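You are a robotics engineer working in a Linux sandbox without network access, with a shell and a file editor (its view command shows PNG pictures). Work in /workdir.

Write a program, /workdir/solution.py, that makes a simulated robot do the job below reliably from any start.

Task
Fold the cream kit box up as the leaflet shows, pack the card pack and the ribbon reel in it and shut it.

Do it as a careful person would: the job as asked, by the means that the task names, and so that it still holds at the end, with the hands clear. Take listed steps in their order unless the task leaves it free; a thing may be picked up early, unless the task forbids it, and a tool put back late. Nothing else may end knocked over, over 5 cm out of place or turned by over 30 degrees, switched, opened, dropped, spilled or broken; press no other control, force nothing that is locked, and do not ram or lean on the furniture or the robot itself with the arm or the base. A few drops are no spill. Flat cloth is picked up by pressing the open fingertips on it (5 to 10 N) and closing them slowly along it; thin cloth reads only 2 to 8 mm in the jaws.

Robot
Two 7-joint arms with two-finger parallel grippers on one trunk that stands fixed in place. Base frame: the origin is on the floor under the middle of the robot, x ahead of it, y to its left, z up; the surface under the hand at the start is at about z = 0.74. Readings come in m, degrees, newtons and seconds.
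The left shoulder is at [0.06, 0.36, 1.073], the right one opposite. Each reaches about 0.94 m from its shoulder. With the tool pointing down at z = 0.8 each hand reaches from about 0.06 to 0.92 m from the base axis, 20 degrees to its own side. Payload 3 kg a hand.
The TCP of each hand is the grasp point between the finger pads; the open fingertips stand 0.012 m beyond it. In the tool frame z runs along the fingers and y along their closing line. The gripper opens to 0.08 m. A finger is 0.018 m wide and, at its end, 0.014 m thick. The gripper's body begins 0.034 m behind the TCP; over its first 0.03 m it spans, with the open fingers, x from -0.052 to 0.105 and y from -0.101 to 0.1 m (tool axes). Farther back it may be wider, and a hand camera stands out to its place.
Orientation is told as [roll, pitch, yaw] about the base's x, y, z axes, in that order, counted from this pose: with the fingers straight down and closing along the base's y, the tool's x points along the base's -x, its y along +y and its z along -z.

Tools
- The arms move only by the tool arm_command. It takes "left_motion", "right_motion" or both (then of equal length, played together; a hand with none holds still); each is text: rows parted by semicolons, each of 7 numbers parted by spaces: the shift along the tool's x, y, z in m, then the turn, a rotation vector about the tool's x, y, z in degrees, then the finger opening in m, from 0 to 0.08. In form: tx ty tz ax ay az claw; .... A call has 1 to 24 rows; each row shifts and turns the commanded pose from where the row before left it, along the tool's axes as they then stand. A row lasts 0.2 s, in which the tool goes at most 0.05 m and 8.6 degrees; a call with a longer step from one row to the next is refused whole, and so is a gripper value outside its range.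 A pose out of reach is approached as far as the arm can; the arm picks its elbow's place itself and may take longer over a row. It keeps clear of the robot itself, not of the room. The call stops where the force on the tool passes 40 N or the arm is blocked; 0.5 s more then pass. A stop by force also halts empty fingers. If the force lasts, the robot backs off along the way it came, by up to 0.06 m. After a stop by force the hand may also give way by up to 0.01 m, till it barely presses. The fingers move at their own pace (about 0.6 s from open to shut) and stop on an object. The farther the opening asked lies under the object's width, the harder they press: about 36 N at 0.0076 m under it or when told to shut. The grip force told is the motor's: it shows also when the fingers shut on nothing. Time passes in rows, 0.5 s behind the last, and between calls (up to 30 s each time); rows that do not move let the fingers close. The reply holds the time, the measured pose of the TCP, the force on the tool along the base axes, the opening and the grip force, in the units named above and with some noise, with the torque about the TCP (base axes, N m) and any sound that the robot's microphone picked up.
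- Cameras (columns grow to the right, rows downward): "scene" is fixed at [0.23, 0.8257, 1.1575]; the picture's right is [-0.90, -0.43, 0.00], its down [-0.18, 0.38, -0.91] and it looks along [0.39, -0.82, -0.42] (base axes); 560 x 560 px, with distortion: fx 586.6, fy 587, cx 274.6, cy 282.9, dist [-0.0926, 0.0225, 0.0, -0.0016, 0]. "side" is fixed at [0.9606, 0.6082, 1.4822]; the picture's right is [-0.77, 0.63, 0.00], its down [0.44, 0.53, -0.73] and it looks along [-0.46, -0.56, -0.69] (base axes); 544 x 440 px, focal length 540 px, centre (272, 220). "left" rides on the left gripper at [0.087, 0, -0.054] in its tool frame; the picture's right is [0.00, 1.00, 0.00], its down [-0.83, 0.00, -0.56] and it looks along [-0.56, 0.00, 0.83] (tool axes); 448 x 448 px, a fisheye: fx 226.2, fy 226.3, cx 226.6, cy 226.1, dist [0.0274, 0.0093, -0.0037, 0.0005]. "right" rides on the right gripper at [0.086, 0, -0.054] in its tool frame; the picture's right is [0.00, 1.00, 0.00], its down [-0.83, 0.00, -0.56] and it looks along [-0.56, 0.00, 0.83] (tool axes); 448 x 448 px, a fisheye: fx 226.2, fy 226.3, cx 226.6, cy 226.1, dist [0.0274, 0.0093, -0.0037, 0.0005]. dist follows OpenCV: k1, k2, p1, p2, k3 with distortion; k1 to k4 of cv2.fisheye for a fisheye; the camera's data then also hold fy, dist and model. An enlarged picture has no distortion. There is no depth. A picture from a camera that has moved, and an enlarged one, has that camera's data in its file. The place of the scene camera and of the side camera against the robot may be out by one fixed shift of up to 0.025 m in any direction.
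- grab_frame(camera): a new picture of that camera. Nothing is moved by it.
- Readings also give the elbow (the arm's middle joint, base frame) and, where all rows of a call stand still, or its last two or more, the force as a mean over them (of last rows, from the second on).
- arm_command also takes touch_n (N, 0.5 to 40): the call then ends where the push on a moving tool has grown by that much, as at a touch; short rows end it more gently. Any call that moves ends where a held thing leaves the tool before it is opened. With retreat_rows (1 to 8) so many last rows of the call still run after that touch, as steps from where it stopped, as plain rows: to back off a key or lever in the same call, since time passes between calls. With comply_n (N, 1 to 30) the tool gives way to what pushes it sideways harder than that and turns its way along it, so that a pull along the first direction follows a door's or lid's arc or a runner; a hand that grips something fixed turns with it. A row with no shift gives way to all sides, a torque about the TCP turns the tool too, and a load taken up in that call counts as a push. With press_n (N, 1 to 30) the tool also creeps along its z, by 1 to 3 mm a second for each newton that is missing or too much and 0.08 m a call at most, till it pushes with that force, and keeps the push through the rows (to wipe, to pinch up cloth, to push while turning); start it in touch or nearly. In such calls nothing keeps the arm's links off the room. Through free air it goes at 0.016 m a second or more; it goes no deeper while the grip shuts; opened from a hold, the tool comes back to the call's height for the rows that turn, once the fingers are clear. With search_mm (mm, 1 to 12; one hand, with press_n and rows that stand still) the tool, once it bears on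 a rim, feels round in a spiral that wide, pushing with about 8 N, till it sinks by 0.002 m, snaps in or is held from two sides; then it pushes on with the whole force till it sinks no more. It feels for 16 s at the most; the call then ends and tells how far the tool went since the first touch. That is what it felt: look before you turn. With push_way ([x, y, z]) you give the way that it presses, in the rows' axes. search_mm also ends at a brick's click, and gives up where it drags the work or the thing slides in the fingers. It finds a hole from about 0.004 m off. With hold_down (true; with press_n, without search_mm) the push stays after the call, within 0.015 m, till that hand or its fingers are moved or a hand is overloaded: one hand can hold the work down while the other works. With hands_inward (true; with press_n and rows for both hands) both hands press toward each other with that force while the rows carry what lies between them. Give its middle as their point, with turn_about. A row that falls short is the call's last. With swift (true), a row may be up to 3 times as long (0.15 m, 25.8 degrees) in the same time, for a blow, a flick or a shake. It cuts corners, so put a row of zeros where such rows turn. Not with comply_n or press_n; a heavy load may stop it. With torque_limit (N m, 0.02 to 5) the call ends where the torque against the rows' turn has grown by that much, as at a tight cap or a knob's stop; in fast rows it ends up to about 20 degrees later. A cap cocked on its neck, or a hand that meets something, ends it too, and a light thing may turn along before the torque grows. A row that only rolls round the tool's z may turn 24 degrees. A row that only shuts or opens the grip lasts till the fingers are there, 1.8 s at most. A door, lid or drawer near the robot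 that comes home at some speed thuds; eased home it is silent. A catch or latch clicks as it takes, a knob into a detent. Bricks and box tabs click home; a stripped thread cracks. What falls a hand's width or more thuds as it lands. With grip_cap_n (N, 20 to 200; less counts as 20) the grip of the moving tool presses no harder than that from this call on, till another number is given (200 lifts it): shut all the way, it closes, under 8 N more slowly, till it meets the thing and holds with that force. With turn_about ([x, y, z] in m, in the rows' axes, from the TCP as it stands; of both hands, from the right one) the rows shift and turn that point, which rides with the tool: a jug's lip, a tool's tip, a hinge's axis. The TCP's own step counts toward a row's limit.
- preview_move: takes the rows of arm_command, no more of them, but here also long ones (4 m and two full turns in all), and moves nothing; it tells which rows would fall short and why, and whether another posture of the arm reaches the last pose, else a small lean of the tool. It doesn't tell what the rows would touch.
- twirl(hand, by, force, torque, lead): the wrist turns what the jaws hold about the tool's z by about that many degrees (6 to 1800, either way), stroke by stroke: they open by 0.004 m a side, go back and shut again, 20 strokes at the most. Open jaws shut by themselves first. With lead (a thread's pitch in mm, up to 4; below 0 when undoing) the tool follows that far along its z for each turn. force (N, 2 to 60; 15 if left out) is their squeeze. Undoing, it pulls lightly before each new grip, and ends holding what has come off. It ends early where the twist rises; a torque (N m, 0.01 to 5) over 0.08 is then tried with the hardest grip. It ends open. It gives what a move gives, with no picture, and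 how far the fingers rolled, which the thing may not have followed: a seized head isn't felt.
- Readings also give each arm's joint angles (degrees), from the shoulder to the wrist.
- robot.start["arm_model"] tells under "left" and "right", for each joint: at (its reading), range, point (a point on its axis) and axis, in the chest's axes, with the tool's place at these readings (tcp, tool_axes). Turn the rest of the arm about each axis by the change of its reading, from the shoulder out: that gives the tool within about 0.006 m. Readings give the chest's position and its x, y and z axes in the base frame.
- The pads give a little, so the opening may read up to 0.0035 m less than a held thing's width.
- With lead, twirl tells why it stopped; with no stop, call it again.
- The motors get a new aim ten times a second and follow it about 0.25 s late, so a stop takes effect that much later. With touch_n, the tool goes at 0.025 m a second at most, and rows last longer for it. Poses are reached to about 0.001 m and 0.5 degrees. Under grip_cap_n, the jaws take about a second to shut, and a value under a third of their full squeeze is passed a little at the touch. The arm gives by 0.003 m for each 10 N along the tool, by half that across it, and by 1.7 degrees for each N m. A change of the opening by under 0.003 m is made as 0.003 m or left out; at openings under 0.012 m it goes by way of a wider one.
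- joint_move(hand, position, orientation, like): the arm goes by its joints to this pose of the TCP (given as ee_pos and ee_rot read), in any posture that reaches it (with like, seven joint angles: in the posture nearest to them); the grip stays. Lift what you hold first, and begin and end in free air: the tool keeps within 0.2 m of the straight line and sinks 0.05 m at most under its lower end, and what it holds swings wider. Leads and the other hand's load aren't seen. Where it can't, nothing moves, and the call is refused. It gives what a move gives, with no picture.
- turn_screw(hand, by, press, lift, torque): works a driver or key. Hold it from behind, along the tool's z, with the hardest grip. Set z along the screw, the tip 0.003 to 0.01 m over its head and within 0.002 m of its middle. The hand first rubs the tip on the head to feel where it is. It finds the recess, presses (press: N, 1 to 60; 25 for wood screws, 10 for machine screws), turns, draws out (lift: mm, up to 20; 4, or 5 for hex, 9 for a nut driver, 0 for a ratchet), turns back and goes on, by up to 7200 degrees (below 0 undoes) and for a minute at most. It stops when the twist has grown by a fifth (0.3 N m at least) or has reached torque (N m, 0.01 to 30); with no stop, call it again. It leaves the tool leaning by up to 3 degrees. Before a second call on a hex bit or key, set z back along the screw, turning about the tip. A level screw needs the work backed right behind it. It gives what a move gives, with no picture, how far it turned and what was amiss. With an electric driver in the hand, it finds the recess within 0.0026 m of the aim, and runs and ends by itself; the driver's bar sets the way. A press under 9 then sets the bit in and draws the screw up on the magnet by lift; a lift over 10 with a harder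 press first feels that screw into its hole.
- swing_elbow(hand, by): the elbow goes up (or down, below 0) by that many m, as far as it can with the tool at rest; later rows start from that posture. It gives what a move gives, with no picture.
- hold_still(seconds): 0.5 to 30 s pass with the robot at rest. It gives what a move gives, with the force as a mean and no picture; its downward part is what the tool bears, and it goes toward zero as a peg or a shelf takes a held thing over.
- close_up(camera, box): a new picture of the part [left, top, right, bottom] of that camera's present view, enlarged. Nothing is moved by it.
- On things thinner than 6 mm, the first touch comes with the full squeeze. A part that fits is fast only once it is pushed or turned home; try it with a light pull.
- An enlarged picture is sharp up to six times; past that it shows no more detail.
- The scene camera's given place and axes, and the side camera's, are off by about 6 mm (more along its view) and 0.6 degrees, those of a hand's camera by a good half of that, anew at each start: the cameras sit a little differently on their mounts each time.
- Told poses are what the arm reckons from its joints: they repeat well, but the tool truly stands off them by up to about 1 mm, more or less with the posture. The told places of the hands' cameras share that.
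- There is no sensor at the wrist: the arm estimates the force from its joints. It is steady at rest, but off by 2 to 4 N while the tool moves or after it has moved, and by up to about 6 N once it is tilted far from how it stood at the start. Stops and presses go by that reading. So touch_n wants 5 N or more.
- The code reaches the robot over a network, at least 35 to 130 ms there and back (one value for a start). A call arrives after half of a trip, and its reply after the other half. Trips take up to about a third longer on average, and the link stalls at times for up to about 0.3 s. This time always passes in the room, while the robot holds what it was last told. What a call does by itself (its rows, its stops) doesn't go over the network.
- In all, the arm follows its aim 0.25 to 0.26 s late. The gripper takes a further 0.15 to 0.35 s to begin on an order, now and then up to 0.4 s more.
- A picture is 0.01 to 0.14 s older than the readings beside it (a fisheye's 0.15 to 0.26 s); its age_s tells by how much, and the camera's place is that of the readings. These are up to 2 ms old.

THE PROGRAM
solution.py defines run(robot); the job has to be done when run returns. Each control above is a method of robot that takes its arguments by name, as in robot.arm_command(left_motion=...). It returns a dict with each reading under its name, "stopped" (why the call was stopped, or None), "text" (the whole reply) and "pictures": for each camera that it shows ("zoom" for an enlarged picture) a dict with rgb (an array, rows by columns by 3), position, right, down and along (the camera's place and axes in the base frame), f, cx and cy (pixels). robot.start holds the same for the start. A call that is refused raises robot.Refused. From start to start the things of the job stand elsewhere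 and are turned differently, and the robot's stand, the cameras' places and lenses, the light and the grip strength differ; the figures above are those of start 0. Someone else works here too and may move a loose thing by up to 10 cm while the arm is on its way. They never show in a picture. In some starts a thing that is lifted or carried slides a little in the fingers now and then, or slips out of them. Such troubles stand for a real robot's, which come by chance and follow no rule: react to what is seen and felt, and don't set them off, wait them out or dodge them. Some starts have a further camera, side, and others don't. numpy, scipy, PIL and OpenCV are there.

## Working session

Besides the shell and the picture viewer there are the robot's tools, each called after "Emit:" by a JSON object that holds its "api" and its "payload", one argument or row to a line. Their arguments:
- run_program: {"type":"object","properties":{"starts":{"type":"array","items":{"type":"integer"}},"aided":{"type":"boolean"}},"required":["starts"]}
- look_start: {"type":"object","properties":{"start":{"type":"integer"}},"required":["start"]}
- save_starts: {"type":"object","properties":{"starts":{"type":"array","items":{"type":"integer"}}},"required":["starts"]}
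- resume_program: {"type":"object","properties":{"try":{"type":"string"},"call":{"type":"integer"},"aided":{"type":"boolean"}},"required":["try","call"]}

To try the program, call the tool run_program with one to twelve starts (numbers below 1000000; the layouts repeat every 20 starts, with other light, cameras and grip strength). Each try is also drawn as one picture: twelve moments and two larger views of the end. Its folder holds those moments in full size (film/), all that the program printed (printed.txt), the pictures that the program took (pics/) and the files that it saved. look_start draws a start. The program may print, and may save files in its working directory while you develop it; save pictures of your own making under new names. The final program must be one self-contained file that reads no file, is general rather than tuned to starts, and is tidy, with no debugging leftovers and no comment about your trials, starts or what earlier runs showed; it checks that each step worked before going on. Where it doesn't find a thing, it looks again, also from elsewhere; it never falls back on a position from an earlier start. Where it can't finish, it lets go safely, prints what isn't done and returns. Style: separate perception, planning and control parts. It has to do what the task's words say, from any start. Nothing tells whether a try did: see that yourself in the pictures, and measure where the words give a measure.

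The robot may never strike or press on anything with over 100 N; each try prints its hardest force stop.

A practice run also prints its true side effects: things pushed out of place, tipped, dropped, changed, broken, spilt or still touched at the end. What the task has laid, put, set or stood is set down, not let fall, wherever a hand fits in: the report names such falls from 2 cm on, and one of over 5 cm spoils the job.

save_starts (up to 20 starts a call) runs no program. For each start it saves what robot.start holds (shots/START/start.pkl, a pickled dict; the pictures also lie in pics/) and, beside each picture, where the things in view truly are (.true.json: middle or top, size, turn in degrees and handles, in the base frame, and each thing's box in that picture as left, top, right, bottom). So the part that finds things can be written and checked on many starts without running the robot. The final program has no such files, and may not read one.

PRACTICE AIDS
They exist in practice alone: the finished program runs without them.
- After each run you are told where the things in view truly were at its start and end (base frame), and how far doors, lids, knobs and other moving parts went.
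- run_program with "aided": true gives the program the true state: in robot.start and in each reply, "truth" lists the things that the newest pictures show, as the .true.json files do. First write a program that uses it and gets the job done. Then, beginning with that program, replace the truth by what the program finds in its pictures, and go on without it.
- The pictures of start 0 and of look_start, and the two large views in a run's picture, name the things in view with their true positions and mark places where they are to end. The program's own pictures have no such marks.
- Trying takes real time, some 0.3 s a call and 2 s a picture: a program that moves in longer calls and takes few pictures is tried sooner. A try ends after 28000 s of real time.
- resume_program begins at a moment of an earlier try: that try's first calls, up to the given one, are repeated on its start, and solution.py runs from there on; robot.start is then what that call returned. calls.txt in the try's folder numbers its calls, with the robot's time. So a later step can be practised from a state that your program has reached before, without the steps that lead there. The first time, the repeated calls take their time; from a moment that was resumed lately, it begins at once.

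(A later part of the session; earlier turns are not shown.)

```bash
cd /workdir; ls; wc -l src/*; cat dev/build.sh; cat src/e_job.py
```

```text
dev
pics
runs
shots
solution.py
src
start0
  170 src/a_geometry.py
  444 src/b_perception.py
  323 src/c_planning.py
  217 src/d_arms.py
  497 src/e_job.py
   60 src/x_hook.py
   34 src/y_see.py
   38 src/y_truth.py
 1783 total
#!/bin/bash
# build.sh truth|see|final ["run body"]
cd /workdir/src
case $1 in
 truth) cat a_geometry.py c_planning.py d_arms.py e_job.py x_hook.py y_truth.py > ../solution.py;;
 see) cat a_geometry.py b_perception.py c_planning.py d_arms.py e_job.py x_hook.py y_see.py > ../solution.py;;
 final) cat a_geometry.py b_perception.py c_planning.py d_arms.py e_job.py > ../solution.py; exit;;
esac
printf '%s\n' "${3:-}" "def run(robot):" "    ${2:-practise(robot,Packer)}" >> ../solution.py

# ======================================================================================
# Control: the job, stage by stage
# ======================================================================================

ATTEMPTS = 5
SIDES = (FAR, NEAR)
BITE_HEIGHTS = (-1.0, 0.7, -1.5, 0.0, 1.2)

Stage = namedtuple("Stage", "what action done usual")


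class Packer:
    """Each stage starts and ends with both hands parked, where their cameras see the whole box."""

    def __init__(self, robot):
        self.arms = Arms(robot)
        self.eyes = Eyes(robot, self.arms)
        self.box = self.table = self.goal = None
        self.holder = None
        self.attempt = 0

    # ---- moving and looking, in the box frame

    def move(self, hand, path, **options):
        return self.arms.move({hand: [self.box.to_world(pose) for pose in path]}, **options)

    def travel(self, hand, *path, step=40.0):
        return self.arms.travel({hand: [self.box.to_world(pose) for pose in path]}, step)

    def ready(self, hand, *path, elbow=0):
        for pose in path:
            self.travel(hand, pose)
            self.arms.set_elbow(hand, elbow)

    def force(self, hand):
        return self.arms.force(hand) @ self.box.axes

    def angle(self, *names):
        return sum(self.box.angles[name] for name in names)

    def below(self, kind, least):
        """The sides on which that kind of panel is folded by less than least."""
        return [side for side in SIDES if self.angle(part(kind, side)) < least]

    def look(self, usual=None):
        """Follows the box through the small shifts that working on it causes."""
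        box = self.eyes.follow(self.box, usual or {}, self.holder)
        if box is None:
            raise Blocked("the box is not where it was")
        self.box = box

    def withdraw(self):
        for hand in sorted(HANDS, key=lambda hand: hand == self.holder):
            self.arms.withdraw(hand)
        self.holder = None

    def park(self):
        poses = {hand: self.box.to_world(pose) for hand, pose in PARKED.items()}
        for _ in range(4):
            with suppress(Blocked):
                self.withdraw()
                for share in (0.6, 1.0):
                    self.arms.travel({hand: [on_the_way(hand, self.arms.aim[hand], poses[hand], share)]
                                      for hand in HANDS})
                    for hand in HANDS:
                        self.arms.set_elbow(hand, 0)
                return
            if self.holder is None:
                for hand in (RIGHT, LEFT):
                    self.arms.unwind(hand, moved(poses[hand], 30 * Z))
        raise Unfinished("the hands cannot be drawn back")

    def inspect(self, usual):
        box = self.eyes.find_box(self.box, usual)
        if box is None:
            self.arms.travel({hand: [pose] for hand, pose in survey_views().items()})
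            box = self.eyes.find_box(self.box, usual)
            if box is None:
                raise Unfinished("the box is out of sight")
        shifted = np.linalg.norm(box.origin - self.box.origin) > 25
        self.box = box
        if shifted:
            self.park()
            self.box = self.eyes.find_box(box, usual) or box

    # ---- skills

    def approach(self, hand, above, pose):
        """Comes down gently, in case something stands in the way."""
        self.travel(hand, above)
        if not self.move(hand, [pose], step=10, touch_n=10):
            raise Blocked("something is in the way")

    def bear_down(self, hand, force, tare):
        self.holder = hand
        self.arms.bear_down(hand, force, tare)

    def hold(self, spot):
        self.approach(spot.hand, spot.pose(62), spot.pose(8))
        self.move(spot.hand, [spot.pose(2)], settle=2)
        self.bear_down(spot.hand, spot.force, self.arms.force(spot.hand))

    def feel(self, panel, points, **options):
        """Moves the fingers in a panel's plane; tells where they are then, and the force on them."""
        hand = panel.hand
        self.move(hand, [panel.pose(*point) for point in points], settle=2, **options)
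        return panel.point_of(self.box.from_world(self.arms.pose(hand))), panel.in_plane(self.force(hand))

    def bite(self, panel, push, stops=(9, 18, 30, 48), ramp=10):
        """Raises a flat panel: the fingers push on its cut edge and carry it up by friction."""
        hand, length = panel.hand, panel.length
        self.travel(hand, panel.above(70))
        self.look()
        self.travel(hand, panel.above(10))
        _, tare = self.feel(panel, [(length + 7, 10)])
        aim = vec(length - 3, BITE_HEIGHTS[self.attempt])
        point, force = self.feel(panel, [(length + 6, aim[1] + 0.5), aim], step=4)
        for _ in range(3):
            missing = push - (force - tare)[0]
            if missing < 2:
                break
            aim[0] -= min(0.36 * missing, 4)
            point, force = self.feel(panel, [aim])
        offset = vec(point[0] - length, aim[1])
        squeeze, angle = point[0] - aim[0], 0
        for stop in stops:
            point, force = self.feel(panel, [(*offset + panel.underside(a, length) - squeeze * heading(a) * (1, 0.8),
                                              np.interp(a, (1, 9), (-2, ramp))) for a in blend(angle, stop, 10)])
            wanted = push * (1 - max(0, stop - 20) / 90)
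            squeeze += np.clip(0.3 * (wanted - (force - tare) @ heading(stop)), -2.5, 2.5)
            angle = stop
        self.move(hand, [panel.above(point[1] + 4)], step=10)
        self.travel(hand, panel.above(80))

    def sweep(self, panel, top, dwell=10):
        """Feels for a raised panel's edge, folds the panel past its place and lets the crease set."""
        approach = panel.approach()
        self.travel(panel.hand, panel.pose(*approach[0]), step=20)
        point, _ = self.feel(panel, approach[1:], step=4)
        over, back = panel.sweep(top, point[0])
        self.move(panel.hand, over, step=10, settle=2)
        self.arms.wait(dwell)
        self.travel(panel.hand, *back, step=20)

    def bite_and_sweep(self, panel, top, dwell=10):
        if self.angle(panel.name) < RAISED:
            self.bite(panel, 9)
        self.travel(panel.hand, panel.above(80))
        self.look({panel.name: 18})
        self.sweep(panel, top, dwell)

    def fold_ear(self, hand, side, end, top=147):
        self.travel(hand, ear_pose(side, end, 0, 65, 16))
        self.travel(hand, ear_pose(side, end, 0, 15, 16), step=20)
        self.move(hand, [ear_pose(side, end, 0, 15, back) for back in (10, 5, 0)]
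                  + [ear_pose(side, end, angle) for angle in blend(0, top, 19)], settle=2)
        self.arms.wait(8)
        self.travel(hand, *[ear_pose(side, end, angle) for angle in blend(top, 45, 7)], ear_pose(side, end, 45, 85))

    def nudge_side(self, side):
        """Stands a side up again after its ears have pulled it back."""
        self.travel(LEFT, nudge_pose(side, 108, 90))
        self.move(LEFT, [nudge_pose(side, 108, 42), nudge_pose(side, HALF_X, 42)], step=20, settle=2)
        self.travel(LEFT, nudge_pose(side, 104, 42), nudge_pose(side, 104, 90), step=20)

    # ---- the stages

    def survey(self):
        """Finds the blank, calibrates the hand cameras on it and maps the table."""
        for shift in (0, 60, -50):
            self.arms.travel({hand: [moved(pose, shift * X)] for hand, pose in survey_views().items()})
            box = self.eyes.find_blank()
            if box is None:
                continue
            for views in calibration_views(box):
                self.arms.travel({hand: [pose] for hand, pose in views.items()})
                self.eyes.add_views()
            self.box = self.eyes.calibrate(box)
            if self.box is not None:
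                self.table = self.eyes.map_table(self.box)
                self.goal = choose_place(self.table)
                return
        raise Unfinished("the flat box is out of sight")

    def in_place(self, leniency=1):
        return np.all(np.abs(self.box.place - self.goal) < leniency * vec(6, 6, 2))

    def slide_blank(self):
        """Pushes the flat blank by two of its corners, the fingertips just above the table."""
        corners = pushing_poses(self.box, self.goal)

        def paths(places, z):
            return {hand: [self.box.placed(*place).to_world(moved(corners[hand], z * Z)) for place in places]
                    for hand in HANDS}

        self.arms.travel(paths([self.box.place], 130))
        self.arms.travel(paths([self.box.place], 50))
        self.look()
        self.arms.travel(paths([self.box.place], 28))
        if not self.arms.move(paths([self.box.place], 5), step=5, touch_n=8):
            raise Blocked("something is in the way")
        self.arms.travel(paths([self.box.place], 1), step=5)
        route = slide_route(self.table, self.box.place, self.goal)
        for first in range(0, len(route), 14):
            self.arms.travel(paths(route[first:first + 14], 1))
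        self.box = self.box.placed(*self.goal)
        self.arms.travel(paths([self.goal], 100))

    def raise_edges(self):
        if max(self.box.angles.values()) < RAISED and not self.in_place(2):
            self.slide_blank()
            return
        self.ready(LEFT, at((0, 170, 150), attitude(45)))
        self.ready(RIGHT, at((0, -180, 130), DOWN, 0.0))
        self.hold(ON_BASE)
        if self.angle("wall top", "inner wall") < 1.5 * RAISED:
            self.bite(FRONT_EDGE, 14, (10, 22, 36, 55, 72), ramp=-2)
            self.look({"inner wall": 25})
        for side in self.below("side", RAISED):
            panel = SIDE_EDGES[side]
            aside = at((side * 160, -120, 90), panel.axes)
            self.ready(RIGHT, at((0, -150, 90), panel.axes))
            self.travel(RIGHT, aside)
            self.bite(panel, 10)
            self.travel(RIGHT, aside)
            self.box = self.box.folded({panel.name: 18})

    def hold_lid(self, spot):
        self.ready(LEFT, at((0, 220, 150), attitude(45)))
        self.hold(spot)

    def stand_sides(self):
        self.hold_lid(ON_LID)
        for side in self.below("side", STANDING)[::-1]:
            panel = SIDE_FACES[side]
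            self.travel(RIGHT, at((side * 60, -20, 100), panel.axes, 0.0), panel.above(80))
            self.look()
            self.sweep(panel, 153)
            self.box = self.box.folded({panel.name: 86})
        self.travel(RIGHT, at((60, -60, 110), DOWN))

    def fold_front_ears(self):
        self.hold_lid(ON_LID)
        self.look()
        for side in self.below("front ear", STANDING):
            self.ready(RIGHT, at((0, -110, 100), attitude(90), 0.0))
            self.fold_ear(RIGHT, side, -1)

    def fold_back_ears(self):
        self.hold(ON_FRONT_WALL)
        self.look()
        for side in self.below("back ear", STANDING)[::-1]:
            self.ready(LEFT, at((0, 110, 100), attitude(-90), 0.0))
            self.fold_ear(LEFT, side, 1)
        self.ready(LEFT, at((0, 110, 100), attitude(-90), 0.0))
        for side in self.below("side", UPRIGHT):
            self.nudge_side(side)

    def raise_front_wall(self):
        axes = attitude(90, 0, 31)
        self.ready(RIGHT, at((-30, -150, 120), DOWN))
        self.ready(LEFT, at((40, 160, 140), attitude(45)))
        self.approach(LEFT, at((HALF_X + 2, 35, 80), axes, 40.0), at((HALF_X + 2, 35, 38), axes))
        tare = self.arms.force(LEFT)
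        self.arms.jaws(LEFT, 0.0)
        self.arms.resync(LEFT)
        self.bear_down(LEFT, 22, tare)
        self.look({"far side": 90})
        under, up, back = scoop_paths()
        self.travel(RIGHT, under[0])
        self.move(RIGHT, under[1:], step=15)
        self.move(RIGHT, up, settle=2)
        self.arms.wait(6)
        self.travel(RIGHT, *back)

    def astride(self, y, z, gap, step=40.0, settle=4):
        self.arms.insist({RIGHT: [self.box.to_world(astride_front(y, z, gap))]}, step=step, settle=settle)

    def press_tabs(self, tare):
        """A pinch sets the creases. Then the inner finger keeps the tabs over their slots
        while the gripper's body presses them home."""
        self.astride(-68, 18, 7)
        self.arms.wait(6)
        self.astride(-70.5, 18, 12)
        pose = astride_front(-72.5, 15, 12)
        inward = toward_shoulder(RIGHT, self.box.origin) @ self.box.axes
        for _ in range(14):
            self.arms.insist({RIGHT: [self.box.to_world(pose)]}, settle=3)
            if self.arms.clicks >= 2:
                break
            missing = vec(0, 7, 29) - (self.force(RIGHT) - tare)
            shift = np.clip(-missing * (0.08, 0.15, 0.28), (-0.7, -0.7, -2.2), 0.7)
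            pose = moved(pose, shift - 0.4 * shift[2] * inward * (missing[2] < 25))
        self.astride(-71.5, 18, 14)

    def lock_front_wall(self):
        self.ready(RIGHT, at((0, -170, 125), DOWN))
        tare = self.force(RIGHT)
        self.hold_lid(ON_LID_ROOT)
        self.look()
        path = second_roll_path() if self.angle("wall top", "inner wall") > 70 else roll_path()
        self.travel(RIGHT, moved(path[0], 80 * Z), path[0])
        self.move(RIGHT, path[1:], settle=2)
        self.astride(-78, 19, ROLL_GAP, step=6, settle=2)
        self.arms.clicks = 0
        for y, gap in ((-72, 34), (-70, 24), (-69, 17), (-69.5, 12.5)):
            self.astride(y, 19, gap)
        for _ in range(3):
            if self.arms.clicks < 2:
                self.press_tabs(tare)
        self.astride(-104, 18, WIDE_OPEN)
        self.astride(-80, 18, WIDE_OPEN, step=10, settle=0)

    def fold_far_wing(self):
        self.ready(LEFT, at((120, 270, 140), DOWN, 0.0))
        self.ready(RIGHT, at((-30, -40, 150), attitude(59)), BESIDE_WING[FAR].pose(100))
        self.hold(BESIDE_WING[FAR])
        self.bite_and_sweep(WINGS[FAR], 151)

    def fold_near_wing(self):
        self.ready(LEFT, at((70, 290, 150), attitude(36), 30.0))
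        self.hold(BESIDE_WING[NEAR])
        self.ready(RIGHT, at((-110, 40, 150), attitude(150), 0.0), WINGS[NEAR].above(80), elbow=15)
        self.bite_and_sweep(WINGS[NEAR], 151)
        self.travel(RIGHT, at((-130, 40, 140), attitude(180)))

    def crease_flap(self):
        self.ready(LEFT, FLAP_EDGE.above(110))
        self.ready(RIGHT, at((-15, 110, 130), BESIDE_FLAP.axes))
        self.hold(BESIDE_FLAP)
        self.bite_and_sweep(FLAP_EDGE, 103, dwell=4)

    def raise_back_wall(self):
        self.ready(RIGHT, bar_on_rim_pose(85), elbow=18)
        self.approach(RIGHT, bar_on_rim_pose(45), bar_on_rim_pose(8))
        tare = self.arms.force(RIGHT)
        self.move(RIGHT, [bar_on_rim_pose(-8)], touch_n=6)
        self.arms.resync(RIGHT)
        self.bear_down(RIGHT, 23, tare)
        self.look()
        if self.angle("back wall") < RAISED:
            self.approach(LEFT, wing_grip_pose(0, 0, height=80)._replace(gap=30.0), wing_grip_pose(0, 0))
            self.arms.jaws(LEFT, 0.0)
            self.move(LEFT, [wing_grip_pose(wall, min(4, 0.4 * wall), min(0.5, wall / 10))
                             for wall in blend(0, 44, 20)], settle=2)
            self.arms.wait(5)
            self.move(LEFT, [wing_grip_pose(wall, 1) for wall in blend(44, 16, 7)], settle=2)
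            self.arms.jaws(LEFT, 30.0)
            self.arms.resync(LEFT)
            self.travel(LEFT, wing_grip_pose(16, 1, height=90), at((60, 290, 150), attitude(-90, 0, 10)))
        self.travel(LEFT, at((0, 290, 150), attitude(-90, 0, 25), 0.0), at((0, 260, 40), attitude(-90, 0, 35)))
        up, back = lid_raising_paths()
        self.move(LEFT, up, step=10, settle=2)
        self.arms.wait(8)
        self.travel(LEFT, *back)

    def see_thing(self, name, around, reach):
        self.eyes.views([RIGHT])
        return self.eyes.find_thing(name, around, reach)

    def seek(self, name):
        """Looks over the table for a thing, then hovers over it until it is seen right below."""
        for shift in ((0, 0, 0), (110, -50, 0), (-80, -60, 0), (0, 120, 30)):
            self.arms.travel({RIGHT: [moved(survey_views()[RIGHT], vec(*shift))]})
            thing = self.see_thing(name, vec(560, -70, TABLE_Z + BOARD + GOODS_HEIGHT), 380)
            for _ in range(4):
                if thing is None:
                    break
                self.arms.travel({RIGHT: [over_thing(thing, 70, GOODS[name].width + 18)]})
                self.arms.set_elbow(RIGHT, 0)
                last, thing = thing, self.see_thing(name, thing.top, 130)
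                if thing and np.linalg.norm(thing.top - last.top) < 8 and heading(thing.yaw - last.yaw)[0] > 0.97:
                    return thing
        raise Blocked(f"the {name} is out of sight")

    def lower(self, pose, slack):
        """Lowers the right hand toward a pose until it touches; True if that is within slack of it."""
        for _ in range(3):
            self.arms.move({RIGHT: [pose]}, step=2.5, touch_n=6)
            self.arms.resync(RIGHT)
            if self.arms.aim[RIGHT].position[2] - pose.position[2] < slack:
                return True
        return False

    def carry(self, *path):
        if not self.arms.travel({RIGHT: path}, step=25):
            raise Blocked("the thing has slipped out")

    def pack(self, name):
        """Feels for the surface beside a thing, takes it, and sets it on its seat in the tray."""
        thing, width = self.seek(name), GOODS[name].width
        self.arms.travel({RIGHT: [over_thing(thing, 32)]})
        if not self.lower(over_thing(thing, -2), BOARD + 6):
            raise Blocked("something is in the way")
        level = BOARD if self.arms.aim[RIGHT].position[2] - TIP - TABLE_Z > 5 else 0
        grip = over_thing(thing, level + GRIP_HEIGHT)
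        self.arms.travel({RIGHT: [grip]})
        self.arms.jaws(RIGHT, width - 9)
        if abs(self.arms.pose(RIGHT).gap - width + 1) > 5:
            raise Blocked("the jaws have missed the thing")
        way = [over_thing(thing, 42), *map(self.box.to_world, (seat_pose(name, 32, -140), seat_pose(name, 66, -135),
                                                               seat_pose(name, 66)))]
        self.carry(*way)
        hand = self.arms.aim[RIGHT].position
        held = self.see_thing(name, hand + (GOODS_HEIGHT - GRIP_HEIGHT - TIP) * Z, 60)
        shift = np.clip((hand - held.top) * (1, 1, 0), -12, 12) if held else 0
        self.carry(moved(way[-1], shift))
        if not self.lower(moved(self.box.to_world(seat_pose(name, -3)), shift), 14):
            self.carry(*way[::-1])
            self.lower(moved(grip, -3 * Z), 14)
        self.arms.jaws(RIGHT, width + 8)

    def in_tray(self, name):
        seat = self.box.origin + self.box.axes @ vec(*SEATS[name][0], CARD + GOODS_HEIGHT)
        thing = self.eyes.find_thing(name, seat, 70)
        return thing is not None and np.linalg.norm(thing.top - seat) < 18

    def shut_lid(self):
        self.ready(RIGHT, ON_FRONT_CORNER.pose(62))
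        self.hold(ON_FRONT_CORNER)
        self.look()
        fold, enter, home = closing_paths()
        self.ready(LEFT, at((CUP_X, 280, 200), DOWN, CUP_GAP))
        self.travel(LEFT, at((CUP_X, 250, 170), fold[0].axes), fold[0])
        self.move(LEFT, fold[1:], settle=2)
        self.move(LEFT, enter, settle=2)
        self.arms.resync(RIGHT)
        start = self.arms.aim[RIGHT]
        self.arms.travel({RIGHT: [moved(start, 10 * Z), moved(start, self.box.axes @ vec(0, -50, 14))]}, step=10)
        self.holder = None
        self.travel(RIGHT, at((-30, -250, 120), attitude(90)))
        self.move(LEFT, home, settle=2)
        self.arms.wait(10)

    def stages(self):
        def both(kind, angle):
            return {part(kind, side): angle for side in SIDES}

        def packing(name):
            return Stage("pack the " + name, lambda: self.pack(name), lambda: self.in_tray(name), {})

        angle, below = self.angle, self.below
        return [
            Stage("slide the blank within easy reach", self.slide_blank, self.in_place, {}),
            Stage("raise the edges of the walls", self.raise_edges,
                  lambda: not below("side", RAISED) and angle("wall top", "inner wall") >= 1.5 * RAISED,
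                  {**both("side", 18), "inner wall": 25}),
            Stage("stand the sides up", self.stand_sides, lambda: not below("side", STANDING),
                  {**both("side", 86), **both("front ear", -8), **both("back ear", -8)}),
            Stage("fold the front ears in", self.fold_front_ears, lambda: not below("front ear", STANDING),
                  {**both("side", 80), **both("front ear", 86)}),
            Stage("fold the back ears in", self.fold_back_ears,
                  lambda: not below("back ear", STANDING) and not below("side", UPRIGHT - 3),
                  {**both("side", 88), **both("back ear", 86)}),
            Stage("raise the front wall", self.raise_front_wall, lambda: angle("front wall") >= 32,
                  {"front wall": 46}),
            Stage("roll the front wall in and lock its tabs", self.lock_front_wall,
                  lambda: angle("front wall") >= 84 and self.arms.clicks > 0,
                  {"front wall": 90, "wall top": 88, "inner wall": 92, **both("side", 89), **both("front ear", 90)}),
            Stage("fold the lid's far wing", self.fold_far_wing, lambda: angle("far wing") >= 82, {"far wing": 88}),
            Stage("fold the lid's near wing", self.fold_near_wing, lambda: angle("near wing") >= 82,
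                  {"near wing": 88}),
            Stage("crease the lid's flap", self.crease_flap, lambda: angle("flap") >= 42, {"flap": 58}),
            Stage("raise the back wall", self.raise_back_wall, lambda: angle("back wall") >= 33,
                  {"back wall": 43, "flap": 49, **both("wing", 88)}),
            packing("card pack"),
            packing("ribbon reel"),
            Stage("shut the lid", self.shut_lid, lambda: angle("back wall", "lid") >= 174,
                  {"back wall": 88, "lid": 92, "flap": 86})]

    def carry_out(self, stage):
        for self.attempt in range(ATTEMPTS):
            if stage.done():
                return
            with suppress(Blocked, self.arms.robot.Refused):
                stage.action()
            self.park()
            self.inspect(stage.usual)
        if not stage.done():
            raise Unfinished(f"it did not work in {ATTEMPTS} attempts")


def run(robot):
    packer = Packer(robot)
    stages = packer.stages()
    try:
        packer.survey()
        packer.park()
        packer.inspect({})
        while stages:
            packer.carry_out(stages[0])
            stages.pop(0)
    except (Unfinished, Blocked, robot.Refused) as trouble:
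        with suppress(Blocked, robot.Refused):
            packer.withdraw()
        print(f"Not done: {'; '.join(stage.what for stage in stages)}. Reason: {trouble}.")
```

```bash
cd /workdir; cat src/d_arms.py src/c_planning.py
```

```text
# ======================================================================================
# Control: the arms
# ======================================================================================

MIDDLE_YAW = {LEFT: -60.0, RIGHT: 90.0}
ROW_TURN = 8.0
CALL_ROWS = 24
CLEAR_HEIGHT = 115.0


class Blocked(Exception):
    """A move was stopped by force or fell short."""


def lean_and_yaw(hand, axes):
    """Splits tool axes into a lean (rotation vector) and a yaw within that wrist's range."""
    pivot = np.cross(-Z, axes[:, 2])
    lean = unit(pivot) * np.degrees(np.arctan2(np.linalg.norm(pivot), -axes[2, 2]))
    upright = turn(lean, -1) @ axes @ DOWN
    yaw = np.degrees(np.arctan2(upright[1, 0], upright[0, 0]))
    return lean, (yaw - MIDDLE_YAW[hand] + 180) % 360 - 180 + MIDDLE_YAW[hand]


def rows_between(hand, start, path, step):
    """Poses from start along the path, each within one row's shift and turn of the last."""
    poses = []
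    for goal in path:
        gap = start.gap if goal.gap is None else goal.gap
        (lean0, yaw0), (lean1, yaw1) = lean_and_yaw(hand, start.axes), lean_and_yaw(hand, goal.axes)
        angle = np.linalg.norm(lean1 - lean0) + abs(yaw1 - yaw0)
        count = int(np.ceil(max(np.linalg.norm(goal.position - start.position) / step,
                                angle / ROW_TURN, 1) - 1e-6))
        for share in blend(0, 1, count):
            axes = turn(lean0 + share * (lean1 - lean0), 1) @ attitude(yaw0 + share * (yaw1 - yaw0))
            poses.append(Pose(start.position + share * (goal.position - start.position), axes, gap))
        start = poses[-1]
    return poses


def on_the_way(hand, start, goal, share):
    """A pose part of the way to goal, upright but not yet turned, or goal itself."""
    if share == 1:
        return goal
    position = start.position + share * (goal.position - start.position)
    position[2] = max(start.position[2], goal.position[2])
    return Pose(position, attitude(lean_and_yaw(hand, start.axes)[1]), None)


def toward_shoulder(hand, position):
    """The level direction against which an arm gives way when it presses down."""
    return unit((SHOULDERS[hand] - position) * (1, 1, 0))


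def motion_text(start, poses):
    rows = []
    for pose in poses:
        shift = (pose.position - start.position) @ start.axes / 1000
        twist = Rotation.from_matrix(start.axes.T @ pose.axes).as_rotvec(degrees=True)
        rows.append(" ".join(f"{value:.6f}" for value in (*shift, *twist, pose.gap / 1000)))
        start = pose
    return ";".join(rows)


def arm_shape(model, hand, angles):
    """The TCP, the tool's turn and the elbow's outward swivel at these joint angles."""
    axes, shift, points = np.eye(3), np.zeros(3), []
    for rest, point, axis, angle in zip(model["at"], np.array(model["point"]), np.array(model["axis"]), angles):
        points.append(shift + axes @ point)
        bend = turn(unit(axis), angle - rest)
        axes, shift = axes @ bend, shift + axes @ (point - bend @ point)
    line, upper_arm = unit(points[4] - points[1]), points[3] - points[1]
    aside = unit(np.cross(Z, line))
    swivel = np.degrees(np.arctan2(upper_arm @ aside, upper_arm @ np.cross(line, aside)))
    return shift + axes @ vec(*model["tcp"]), axes, swivel * np.sign(SHOULDERS[hand][1])


def postures_toward(model, hand, angles, swivel):
    """Joint angles that leave the tool where it is, in small steps toward the given swivel.

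    The steps are taken on the third joint, which is kept from winding up.
    """
    tcp, axes, start = arm_shape(model, hand, angles)
    low, high = np.delete(model["range"], 2, axis=0).T

    def miss(others, third):
        new_tcp, new_axes, _ = arm_shape(model, hand, np.insert(others, 2, third))
        return np.r_[1000 * (new_tcp - tcp), 3 * Rotation.from_matrix(new_axes @ axes.T).as_rotvec(degrees=True)]

    def cost(third, reached):
        return abs(reached - swivel) + 0.05 * abs(third) + max(0.0, abs(third) - 65)

    best, lowest = [], cost(angles[2], start) - 3
    for way in (-1, 1):
        others, path = np.clip(np.delete(angles, 2), low + 2, high - 2), []
        for third in np.arange(angles[2], 70 * way, 3 * way)[1:]:
            fit = least_squares(miss, others, bounds=(low + 1, high - 1), args=(third,), max_nfev=20)
            jump, others = np.abs(fit.x - others).max(), fit.x
            path.append(np.insert(others, 2, third))
            reached = arm_shape(model, hand, path[-1])[2]
            if fit.cost > 0.5 or jump > 10 or abs(reached - swivel) > abs(start - swivel) + 8:
                break
            if cost(third, reached) < lowest:
                best, lowest = list(path), cost(third, reached)
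    return best[::-5][::-1]


class Arms:
    """Turns paths of world poses into calls, and keeps the readings and the commanded poses."""

    def __init__(self, robot):
        self.robot = robot
        self.reading = robot.start
        self.clicks = 0
        self.aim = {}
        for hand in HANDS:
            pose = self.pose(hand)
            self.aim[hand] = pose._replace(gap=float(np.clip(round(pose.gap), 0, WIDE_OPEN)))

    def pose(self, hand):
        turned = Rotation.from_euler("xyz", self.reading[hand + "_ee_rot"], degrees=True)
        return Pose(1000 * vec(*self.reading[hand + "_ee_pos"]), turned.as_matrix() @ DOWN,
                    1000 * self.reading[hand + "_finger_gap"])

    def force(self, hand):
        return vec(*self.reading[hand + "_ft_force"])

    def take(self, reply):
        self.reading = reply
        self.clicks += str(reply.get("heard")).count("click")

    def resync(self, hand):
        self.aim[hand] = self.pose(hand)._replace(gap=self.aim[hand].gap)

    def wait(self, seconds):
        self.take(self.robot.hold_still(seconds=seconds))

    def move(self, paths, step=40.0, settle=0, **options):
        """Plays a path for each hand named. False if a touch or a lost grip ended it early."""
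        rows = {hand: rows_between(hand, self.aim[hand], path, step) for hand, path in paths.items()}
        length = max(map(len, rows.values())) + settle
        for poses in rows.values():
            poses += poses[-1:] * (length - len(poses))
        for first in range(0, length, CALL_ROWS):
            chunk = {hand: poses[first:first + CALL_ROWS] for hand, poses in rows.items()}
            motions = {hand + "_motion": motion_text(self.aim[hand], poses) for hand, poses in chunk.items()}
            self.take(self.robot.arm_command(**motions, **options))
            stopped, short = self.reading["stopped"], "out of reach" in self.reading["text"]
            for hand, poses in chunk.items():
                self.aim[hand] = poses[-1]
                if stopped or short or "press_n" in options:
                    self.resync(hand)
            if short or (stopped and "touch_n" not in options and "left the tool" not in stopped):
                raise Blocked(stopped or "out of reach")
            if stopped:
                return False
        return True

    def travel(self, paths, step=40.0, settle=1):
        """A move that ends in free air, where the commanded pose can be read back."""
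        done = self.move(paths, step, settle)
        for hand in paths:
            self.resync(hand)
        return done

    def set_elbow(self, hand, swivel):
        """Swings the elbow outward by this angle from upright; the tool keeps its place."""
        model, place = self.robot.start["arm_model"][hand], self.reading
        for angles in postures_toward(model, hand, vec(*place[hand + "_joint angles"]), swivel):
            try:
                self.take(self.robot.joint_move(hand=hand, position=place[hand + "_ee_pos"],
                                                orientation=place[hand + "_ee_rot"], like=angles.tolist()))
            except self.robot.Refused:
                return
            self.resync(hand)

    def unwind(self, hand, pose):
        """Takes a raised hand to a pose by its joints, into the posture nearest to that at the start."""
        orientation = Rotation.from_matrix(pose.axes @ DOWN).as_euler("xyz", degrees=True)
        like = [*self.robot.start[hand + "_joint angles"][:6], self.reading[hand + "_joint angles"][6]]
        if self.pose(hand).position[2] > TABLE_Z + CLEAR_HEIGHT - 5:
            with suppress(self.robot.Refused):
                self.take(self.robot.joint_move(hand=hand, position=(pose.position / 1000).tolist(),
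                                                orientation=orientation.tolist(), like=like))
            self.resync(hand)

    def insist(self, paths, **options):
        """A move that is taken up again where the robot takes a yielding crease for a lost grip."""
        for _ in range(4):
            if self.move(paths, **options):
                return

    def jaws(self, hand, gap):
        return self.move({hand: [self.aim[hand]._replace(gap=gap)]}, settle=4)

    def bear_down(self, hand, force, tare):
        """From 2 mm above a surface, presses on it and keeps the push after the call."""
        start = self.aim[hand]
        inward = toward_shoulder(hand, start.position) * force / 8
        loaded = moved(start, 0.7 * inward - (2 + force / 4) * Z)
        self.move({hand: [loaded]}, step=3, settle=2)
        rows = [moved(loaded, 0.3 * inward * min(1, row / 3)) for row in range(6)]
        self.move({hand: rows}, press_n=float(np.clip(force + tare[2], 5, 30)), hold_down=True,
                  push_way=[float(value) for value in -Z @ start.axes])

    def withdraw(self, hand):
        """Lets go, takes the push off and draws the hand out, along its fingers and then upward."""
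        self.resync(hand)
        if self.reading[hand + "_gripper_force"] > 3 and self.pose(hand).gap > 1.5:
            self.jaws(hand, min(self.pose(hand).gap + 25, WIDE_OPEN))
        start = self.aim[hand]
        missing = TABLE_Z + CLEAR_HEIGHT - start.position[2]
        if missing > 0:
            clear = moved(start, 10 * Z - min(missing, 35) * start.axes[:, 2])
            top = moved(clear, max(TABLE_Z + CLEAR_HEIGHT - clear.position[2], 0) * Z)
            self.insist({hand: [moved(start, 3 * Z), moved(start, 10 * Z), clear, top]}, step=20, settle=1)
            self.resync(hand)

# ======================================================================================
# Planning: where the blank is to lie, and the hands' paths in the box frame
# ======================================================================================

EASY_PLACE = vec(485, 90, 0)
EASY_SPREAD = vec(40, 50, 8)


def outline_points(spacing=12.0):
    """Points along all panel borders of the flat blank."""
    points = []
    for panel in PANELS.values():
        for first, last in zip(panel.outline, np.roll(panel.outline, -1, axis=0)):
            points.append(blend(first, last, 1 + int(np.linalg.norm(last - first) / spacing)))
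    return np.vstack(points)


def on_table(places, points):
    """World x, y of box-frame points, for each place (x, y, yaw) of the box."""
    places = np.atleast_2d(places)
    cos, sin = heading(places[:, 2])[:, :, None]
    return np.stack([places[:, :1] + cos * points[:, 0] - sin * points[:, 1],
                     places[:, 1:2] + sin * points[:, 0] + cos * points[:, 1]], axis=-1)


def choose_place(table):
    """The place nearest to the arms' easiest one that leaves room for the blank and the fingers.

    The base has to lie on the table and the right hand has to reach the far side and the near wing.
    A finger cannot get at an edge of the card that lies just behind the table's edge.
    """
    needed = np.vstack([outline_points(), blend((-75, INNER_END - 48), (15, INNER_END - 42), 10),
                        blend((0, FLAP_HINGE + FLAP + 55), (65, FLAP_HINGE + FLAP + 32), 6),
                        blend((HALF_X + WALL + 29, -70), (HALF_X + WALL + 29, 230), 20)])
    borne = np.array([(-HALF_X - 20, -120), (-HALF_X - 20, 240)])
    farthest = np.array([(153, 18), (-140, 187)])
    near_edges = np.array([(-HALF_X - WALL, -40), (-WING_HINGE - WING, 187)])
    grid = np.meshgrid(np.arange(400, 620, 5), np.arange(20, 200, 5), np.arange(-12, 13, 3))
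    places = np.stack(grid, axis=-1).reshape(-1, 3).astype(float)
    faults = (8 - table.room(on_table(places, needed)),
              table.near_edge - on_table(places, borne)[..., 0],
              np.linalg.norm(on_table(places, farthest) - SHOULDERS[RIGHT][:2], axis=-1) - 795,
              (12 - np.abs(on_table(places, near_edges)[..., 0] - table.near_edge - 4)) / 2)
    cost = (((places - EASY_PLACE) / EASY_SPREAD) ** 2).sum(axis=1)
    return places[np.argmin(cost + sum(np.maximum(fault, 0).max(axis=1) for fault in faults))]


def slide_route(table, start, goal):
    """Places from start to goal; x, y and yaw change early or late, whichever leaves most room."""
    def worth(powers):
        room = table.room(on_table(route(powers), outline_points())).min(axis=1)
        return np.minimum(room, 15).mean() + min(room.min(), 8) - 0.1 * np.abs(np.log(powers)).sum()

    def route(powers):
        return start + (goal - start) * blend(0, 1, count)[:, None] ** powers

    count = int(max(np.linalg.norm((goal - start)[:2]) + 5.2 * abs(goal[2] - start[2]), 5) / 4)
    return route(max(product((1.0, 2.0), repeat=3), key=worth))


def in_notch(side, end, x, y):
    """Closed fingers in a notch of the flat blank, leaning over it; end is the notch's sign of Y."""
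    return at((side * (x + 2.5), end * (y + 2.5), 0), attitude(0, -18 if side == FAR else 9, -4 * end), 0.0,
              (side * HALF_WIDTH, -end * THICKNESS, TIP))


def pushing_poses(box, goal):
    """A hand in a notch at each end of the blank, on the side that end is pushed from."""
    ends = np.array([(0, -130), (0, 240)])
    front, back = (on_table(goal, ends) - on_table(box.place, ends))[0] @ heading((box.yaw + goal[2]) / 2)
    right, left = (NEAR if own + other / 3 > 0 else FAR for own, other in ((front, back), (back, front)))
    return {RIGHT: in_notch(right, -1, 84, 123), LEFT: in_notch(left, 1, 82.5, 235)}


def survey_views():
    """Poses from which the hand cameras overlook the table."""
    return {LEFT: Pose(vec(490, 270, TABLE_Z + 225), attitude(0, 20), WIDE_OPEN),
            RIGHT: Pose(vec(490, -130, TABLE_Z + 225), attitude(0, 20), WIDE_OPEN)}


def calibration_views(box):
    """Pairs of poses from which the hand cameras see the blank from different sides."""
    middle = vec(np.clip(box.x - 20, 450, 560), box.y, TABLE_Z + 170)
    return [{LEFT: Pose(middle + 170 * Y, attitude(-90), None), RIGHT: Pose(middle - 130 * Y, attitude(90), None)},
            {LEFT: Pose(middle + 200 * Y, attitude(-180), None), RIGHT: Pose(middle - 100 * Y, attitude(180), None)}]


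PARKED = {LEFT: at((0, 230, 210), attitude(-70), WIDE_OPEN), RIGHT: at((0, -110, 160), attitude(90), WIDE_OPEN)}

# Crease angles from which on a panel counts as raised, standing or upright.
RAISED, STANDING, UPRIGHT = 10.0, 74.0, 85.0


class Spot(namedtuple("Spot", "hand point axes gap force")):
    """A place where a hand presses on the box to hold it down."""

    def pose(self, height):
        lowest = HALF_WIDTH * abs(self.axes[2, 0]) + (self.gap / 2 + THICKNESS) * abs(self.axes[2, 1])
        return at(vec(*self.point) + (lowest + height) * Z, self.axes, self.gap)


ON_BASE = Spot(LEFT, (0, 40, CARD), attitude(90, 0, 37), WIDE_OPEN, 24)
ON_LID = Spot(LEFT, (0, 155, CARD), attitude(90, 0, 37), WIDE_OPEN, 24)
ON_LID_ROOT = Spot(LEFT, (0, 145, CARD), attitude(90, 0, 30), WIDE_OPEN, 24)
ON_FRONT_WALL = Spot(RIGHT, (0, -108, CARD), attitude(90, 0, -17), WIDE_OPEN, 23)
BESIDE_WING = {FAR: Spot(RIGHT, (-55, 149, CARD), attitude(59, -19, -16), 58, 26),
               NEAR: Spot(LEFT, (45, 228, CARD), attitude(36, 24, 35), 30, 26)}
BESIDE_FLAP = Spot(RIGHT, (-15, 148, CARD), attitude(90, -8, -9), 40, 24)
ON_FRONT_CORNER = Spot(RIGHT, (-107, -68, RIM + 0.5), attitude(90, 0, -20), WIDE_OPEN, 23)


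class LyingPanel:
    """Paths of closed fingers at a panel that lies on the table.

    Points are (u, z) in the upright plane across the crease: u outward from it, z up.
    """

    def __init__(self, hand, name, crease, length, yaw, lean=0.0, sweep_tilt=0.0):
        self.hand, self.name, self.length, self.sweep_tilt = hand, name, length, sweep_tilt
        self.crease, self.outward = vec(*crease, 0), PANELS[name].outward
        self.axes = turn(self.outward, lean) @ attitude(yaw)
        along_x, along_y, _ = np.round(self.outward @ self.axes)
        self.face = vec(-HALF_WIDTH * along_x, -THICKNESS * along_y, TIP)
        self.drop = (THICKNESS if along_x else HALF_WIDTH) * abs(heading(lean)[1])
        self.floor = 3 + 2 * HALF_WIDTH * heading(sweep_tilt)[1]

    def pose(self, u, z, tilt=-2.0):
        axes = turn(np.cross(Z, self.outward), tilt) @ self.axes
        return at(self.crease + u * self.outward + (z + self.drop) * Z, axes, 0.0, self.face)

    def above(self, z):
        return self.pose(self.length + 7, z)

    def point_of(self, pose):
        point = pose.position + pose.axes @ self.face - self.crease
        return vec(point @ self.outward, point[2] - self.drop)

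    def in_plane(self, vector):
        return vec(vector @ self.outward, vector[2])

    @staticmethod
    def underside(angle, radius):
        return vec(0, MID) + radius * heading(angle) + MID * heading(angle - 90)

    def approach(self):
        """Points from which the fingers come down and run into the raised edge."""
        return [(u, z, self.sweep_tilt) for u, z in ((self.length + 7, 15), (self.length + 5, self.floor),
                                                     (0.96 * self.length - 3, self.floor))]

    def sweep(self, top, edge):
        """Paths that fold the panel to top, from the u at which its edge was felt, and that back off."""
        def poses(points):
            return [self.pose(u, z, self.sweep_tilt) for u, z in points]

        radius, shift = self.length - 11, edge - 0.97 * self.length - 0.5
        lifting = [np.maximum(self.underside(angle, self.length) + (shift, angle / 10 - 10), (0, self.floor))
                   for angle in range(18, 61, 4)]
        upright = [(0.28 * self.length, radius), (MID, radius)]
        over = [self.underside(angle, radius) for angle in blend(90, top, 7)]
        back = [self.underside(angle, radius) for angle in blend(top, 90, 5)]
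        return poses(lifting + upright + over), poses(back + [(self.length - 10, radius)]) + [self.above(80)]


FRONT_EDGE = LyingPanel(RIGHT, "wall top", (0, -121), 56.5, 0)
SIDE_EDGES = {FAR: LyingPanel(RIGHT, "far side", (HALF_X, -40), WALL, 0, 12),
              NEAR: LyingPanel(RIGHT, "near side", (-HALF_X, -40), WALL, 180, -12)}
SIDE_FACES = {FAR: LyingPanel(RIGHT, "far side", (HALF_X, 20), WALL, 0, 12),
              NEAR: LyingPanel(RIGHT, "near side", (-HALF_X, 30), WALL, 90)}
WINGS = {FAR: LyingPanel(LEFT, "far wing", (WING_HINGE, 207), WING, 0, -11, 15),
         NEAR: LyingPanel(RIGHT, "near wing", (-WING_HINGE, 187), WING, 180, -10, 14)}
FLAP_EDGE = LyingPanel(LEFT, "flap", (40, FLAP_HINGE), FLAP, -90, 18, 15)


def ear_pose(side, end, angle, height=15.0, back=0.0):
    """Closed fingers against the outer face of an ear of a standing side; end is its sign of Y."""
    cos, sin = heading(angle)
    along, inward = vec(-side * sin, end * cos, 0), vec(-side * cos, -end * sin, 0)
    lead = max(0.0, 25 - angle)
    slant = turn(Y, 4 * side)
    spare = turn(Y, np.interp(angle, (10, 90), (24, 0)) if (side, end) == (NEAR, 1) else 0)
    yaw = np.degrees(np.arctan2(inward[1], inward[0])) + side * end * lead
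    axes = spare @ slant @ turn(np.cross(inward, Z), 4) @ attitude(yaw)
    back += MID + THICKNESS * heading(lead)[1]
    point = 40 * along - back * inward + (height + 0.7 * lead) * Z
    return at(vec(side * HALF_X, end * EAR_HINGE, MID) + slant @ point, axes, 0.0, (-HALF_WIDTH, 0, TIP))


def nudge_pose(side, x, z):
    """Closed fingers outside a standing side, their back at x."""
    return at((side * x, 10, z), attitude(-90, -6 * side), 0.0, (0, -THICKNESS * side, TIP))


def inner_wall_point(wall, top, inner, distance):
    """(Y, z) on the inner wall's outer face, at the given creases, so far from its crease."""
    def along(angle):
        return heading(180 - angle)

    total = wall + top + inner
    return (vec(-HALF_Y, MID) + WALL * along(wall) + WALL_TOP * along(wall + top)
            + distance * along(total) + MID * along(total - 90))


def through(keys, pose, count=5):
    """Poses along straight lines between key values of the arguments of pose."""
    return [pose(*values) for first, last in zip(keys, keys[1:]) for values in blend(first, last, count)]


SCOOP_X = -52.0


def scoop_pose(y, z, lean):
    return at((SCOOP_X, y, z), attitude(0, 0, -lean), WIDE_OPEN, (0, -WIDE_OPEN / 2, TIP))


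def scoop_paths():
    """One open finger gets under the inner wall and stands the front wall up; then it backs off."""
    def pose(wall, top, inner, distance, lean):
        y, z = inner_wall_point(wall, top, inner, distance)
        return scoop_pose(y, max(z, 11), lean)

    up = [(0, 0, 15, 38, 38), (0, 8, 30, 18, 38), (14, 12, 32, 17, 38), (35, 12, 32, 17, 38),
          (62, 12, 32, 18, 34), (86, 14, 32, 20, 25)]
    return ([scoop_pose(-200, 60, 26), scoop_pose(-184, 11, 26), scoop_pose(-165, 11, 38)], through(up, pose),
            through([up[-1], (35, 10, 22, 20, 25)], pose) + [scoop_pose(-150, 100, 10)])


ROLL_GAP = 44.0


def roll_path():
    """The back of one finger pushes the inner wall over the front wall and down into the tray."""
    def pose(wall, top, inner, distance, lean):
        return at((0, *inner_wall_point(wall, top, inner, distance)), attitude(0, 0, -lean), ROLL_GAP,
                  (0, ROLL_GAP / 2 + THICKNESS, TIP))

    keys = [(30, 5, 15, 36, 30), (30, 5, 15, 44, 30), (60, 9, 33, 44, 30), (84, 11, 40, 43, 24), (86, 18, 62, 39, 10)]
    return [pose(*keys[0])] + through(keys[1:], pose) + [astride_front(-80, 60, ROLL_GAP)]


def astride_front(y, z, gap, lean=0.0):
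    """Fingers on both sides of the front wall, the outer one's pad at y."""
    return at((0, y, z), attitude(0, 0, -lean), gap, (0, -gap / 2, TIP))


def second_roll_path():
    """For an inner wall that already hangs over the tray: the outer finger stands the front wall up."""
    up = [astride_front(*inner_wall_point(wall, 0, 0, -16), WIDE_OPEN, 30) for wall in range(28, 89, 6)]
    return up + [astride_front(-70, 46, ROLL_GAP, 30)] * 5 + [astride_front(-72, 46, ROLL_GAP)]


def lid_point(wall, lid, distance, outside=MID):
    """(Y, z) on the lid, so far from its crease and so far outside its middle plane."""
    return (vec(HALF_Y, MID) + WALL * heading(wall) + distance * heading(wall + lid)
            + outside * heading(wall + lid - 90))


def wing_grip_pose(wall, lid, stretch=0.0, height=26.0):
    """Fingers round the far wing, as the back wall and the lid rise."""
    return at((83, *lid_point(wall, lid, 75 + stretch, -height)), attitude(-90, 0, 24 - wall - lid))


def behind_lid_pose(wall, lid, distance, lean):
    """Closed fingers against the lid's outer face."""
    point = lid_point(wall, lid, distance)
    if wall + lid + lean < 90:
        point = lid_point(wall, lid, LID) - (LID - distance) * heading(90 - lean)
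    return at((0, *point), attitude(-90, 0, lean), 0.0, (-HALF_WIDTH, 0, TIP))


def lid_raising_paths():
    """Closed fingers get behind the lid and push the back wall upright; then they back off."""
    up = [(16, 0, 103, 35), (30, 2, 105, 45), (45, 3, 107, 45), (60, 4, 100, 38), (75, 4, 95, 28), (90, 6, 90, 18)]
    return ([behind_lid_pose(*up[0])] + through(up, behind_lid_pose),
            through([up[-1], (60, 4, 95, 38), (38, 2, 103, 48)], behind_lid_pose)
            + [at((0, 260, 100), attitude(-90, 0, 48))])


def bar_on_rim_pose(height):
    """The gripper's body across both sides of the tray, the closed fingers inside it."""
    cos, sin = heading(28)
    return at((0, 3, RIM - 46 * cos + 18 * sin + height), attitude(90, 0, -28), 0.0)


CUP_X, CUP_GAP = 45.0, 68.0


def cup_pose(wall, lid, depth, slant):
    """Open fingers astride the flap's crease: one on the lid, depth from the crease, one on the flap."""
    return at((CUP_X, *lid_point(wall, lid, LID - depth)), attitude(0, 12, 180 - wall - lid - slant),
              CUP_GAP, (0, CUP_GAP / 2, TIP))


def cup_for(flap, distance):
    """The depth and slant at which the cup holds the flap at an angle, so far from its crease."""
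    contact = distance * heading(-flap) + MID * heading(90 - flap)
    slant = np.degrees(np.arcsin((MID - contact[1]) / CUP_GAP))
    return CUP_GAP * heading(slant)[0] - contact[0], slant


def closing_paths():
    """The cup folds the flap under the lid, lowers it into the tray, and presses the lid home."""
    fold = [(38, 1, -25, 90), (39, 1, 16, 90), (54, 1, 18, 80), (73, 4, 20, 62), (90, 17, 20, 38), (90, 30, 24, 24),
            (90, 35, *cup_for(58, 27)), (90, 41, *cup_for(82, 30)), (90, 48, *cup_for(107, 33))]
    enter = [fold[-1], (90, 56, *cup_for(108, 33)), (90, 63, *cup_for(108, 33)), (90, 70, *cup_for(107, 33)),
             (90, 74, *cup_for(105, 26)), (90, 78, *cup_for(102, 18)), (90, 79, 55, 10), (90, 84, 55, 6)]
    home = [enter[-1], (90, 87, 45, 6), (90, 89.5, 45, 6)]
    return [cup_pose(*fold[0])] + through(fold, cup_pose), through(enter, cup_pose), through(home, cup_pose)


GRIP_HEIGHT = 7.0
SEATS = {"card pack": ((24, 3.5), 90), "ribbon reel": ((-42, 3.5), 0)}


def seat_pose(name, height, y=None):
    """The hand with a thing's bottom at this height over its seat in the tray, or before it at y."""
    (x, own_y), yaw = SEATS[name]
    return at((x, own_y if y is None else y, CARD + GRIP_HEIGHT + height), attitude(yaw))


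def over_thing(thing, height, gap=None):
    """The hand over a thing, its fingertips at this height above the table."""
    return at((*thing.top[:2], TABLE_Z + height), attitude(thing.yaw), gap)
```

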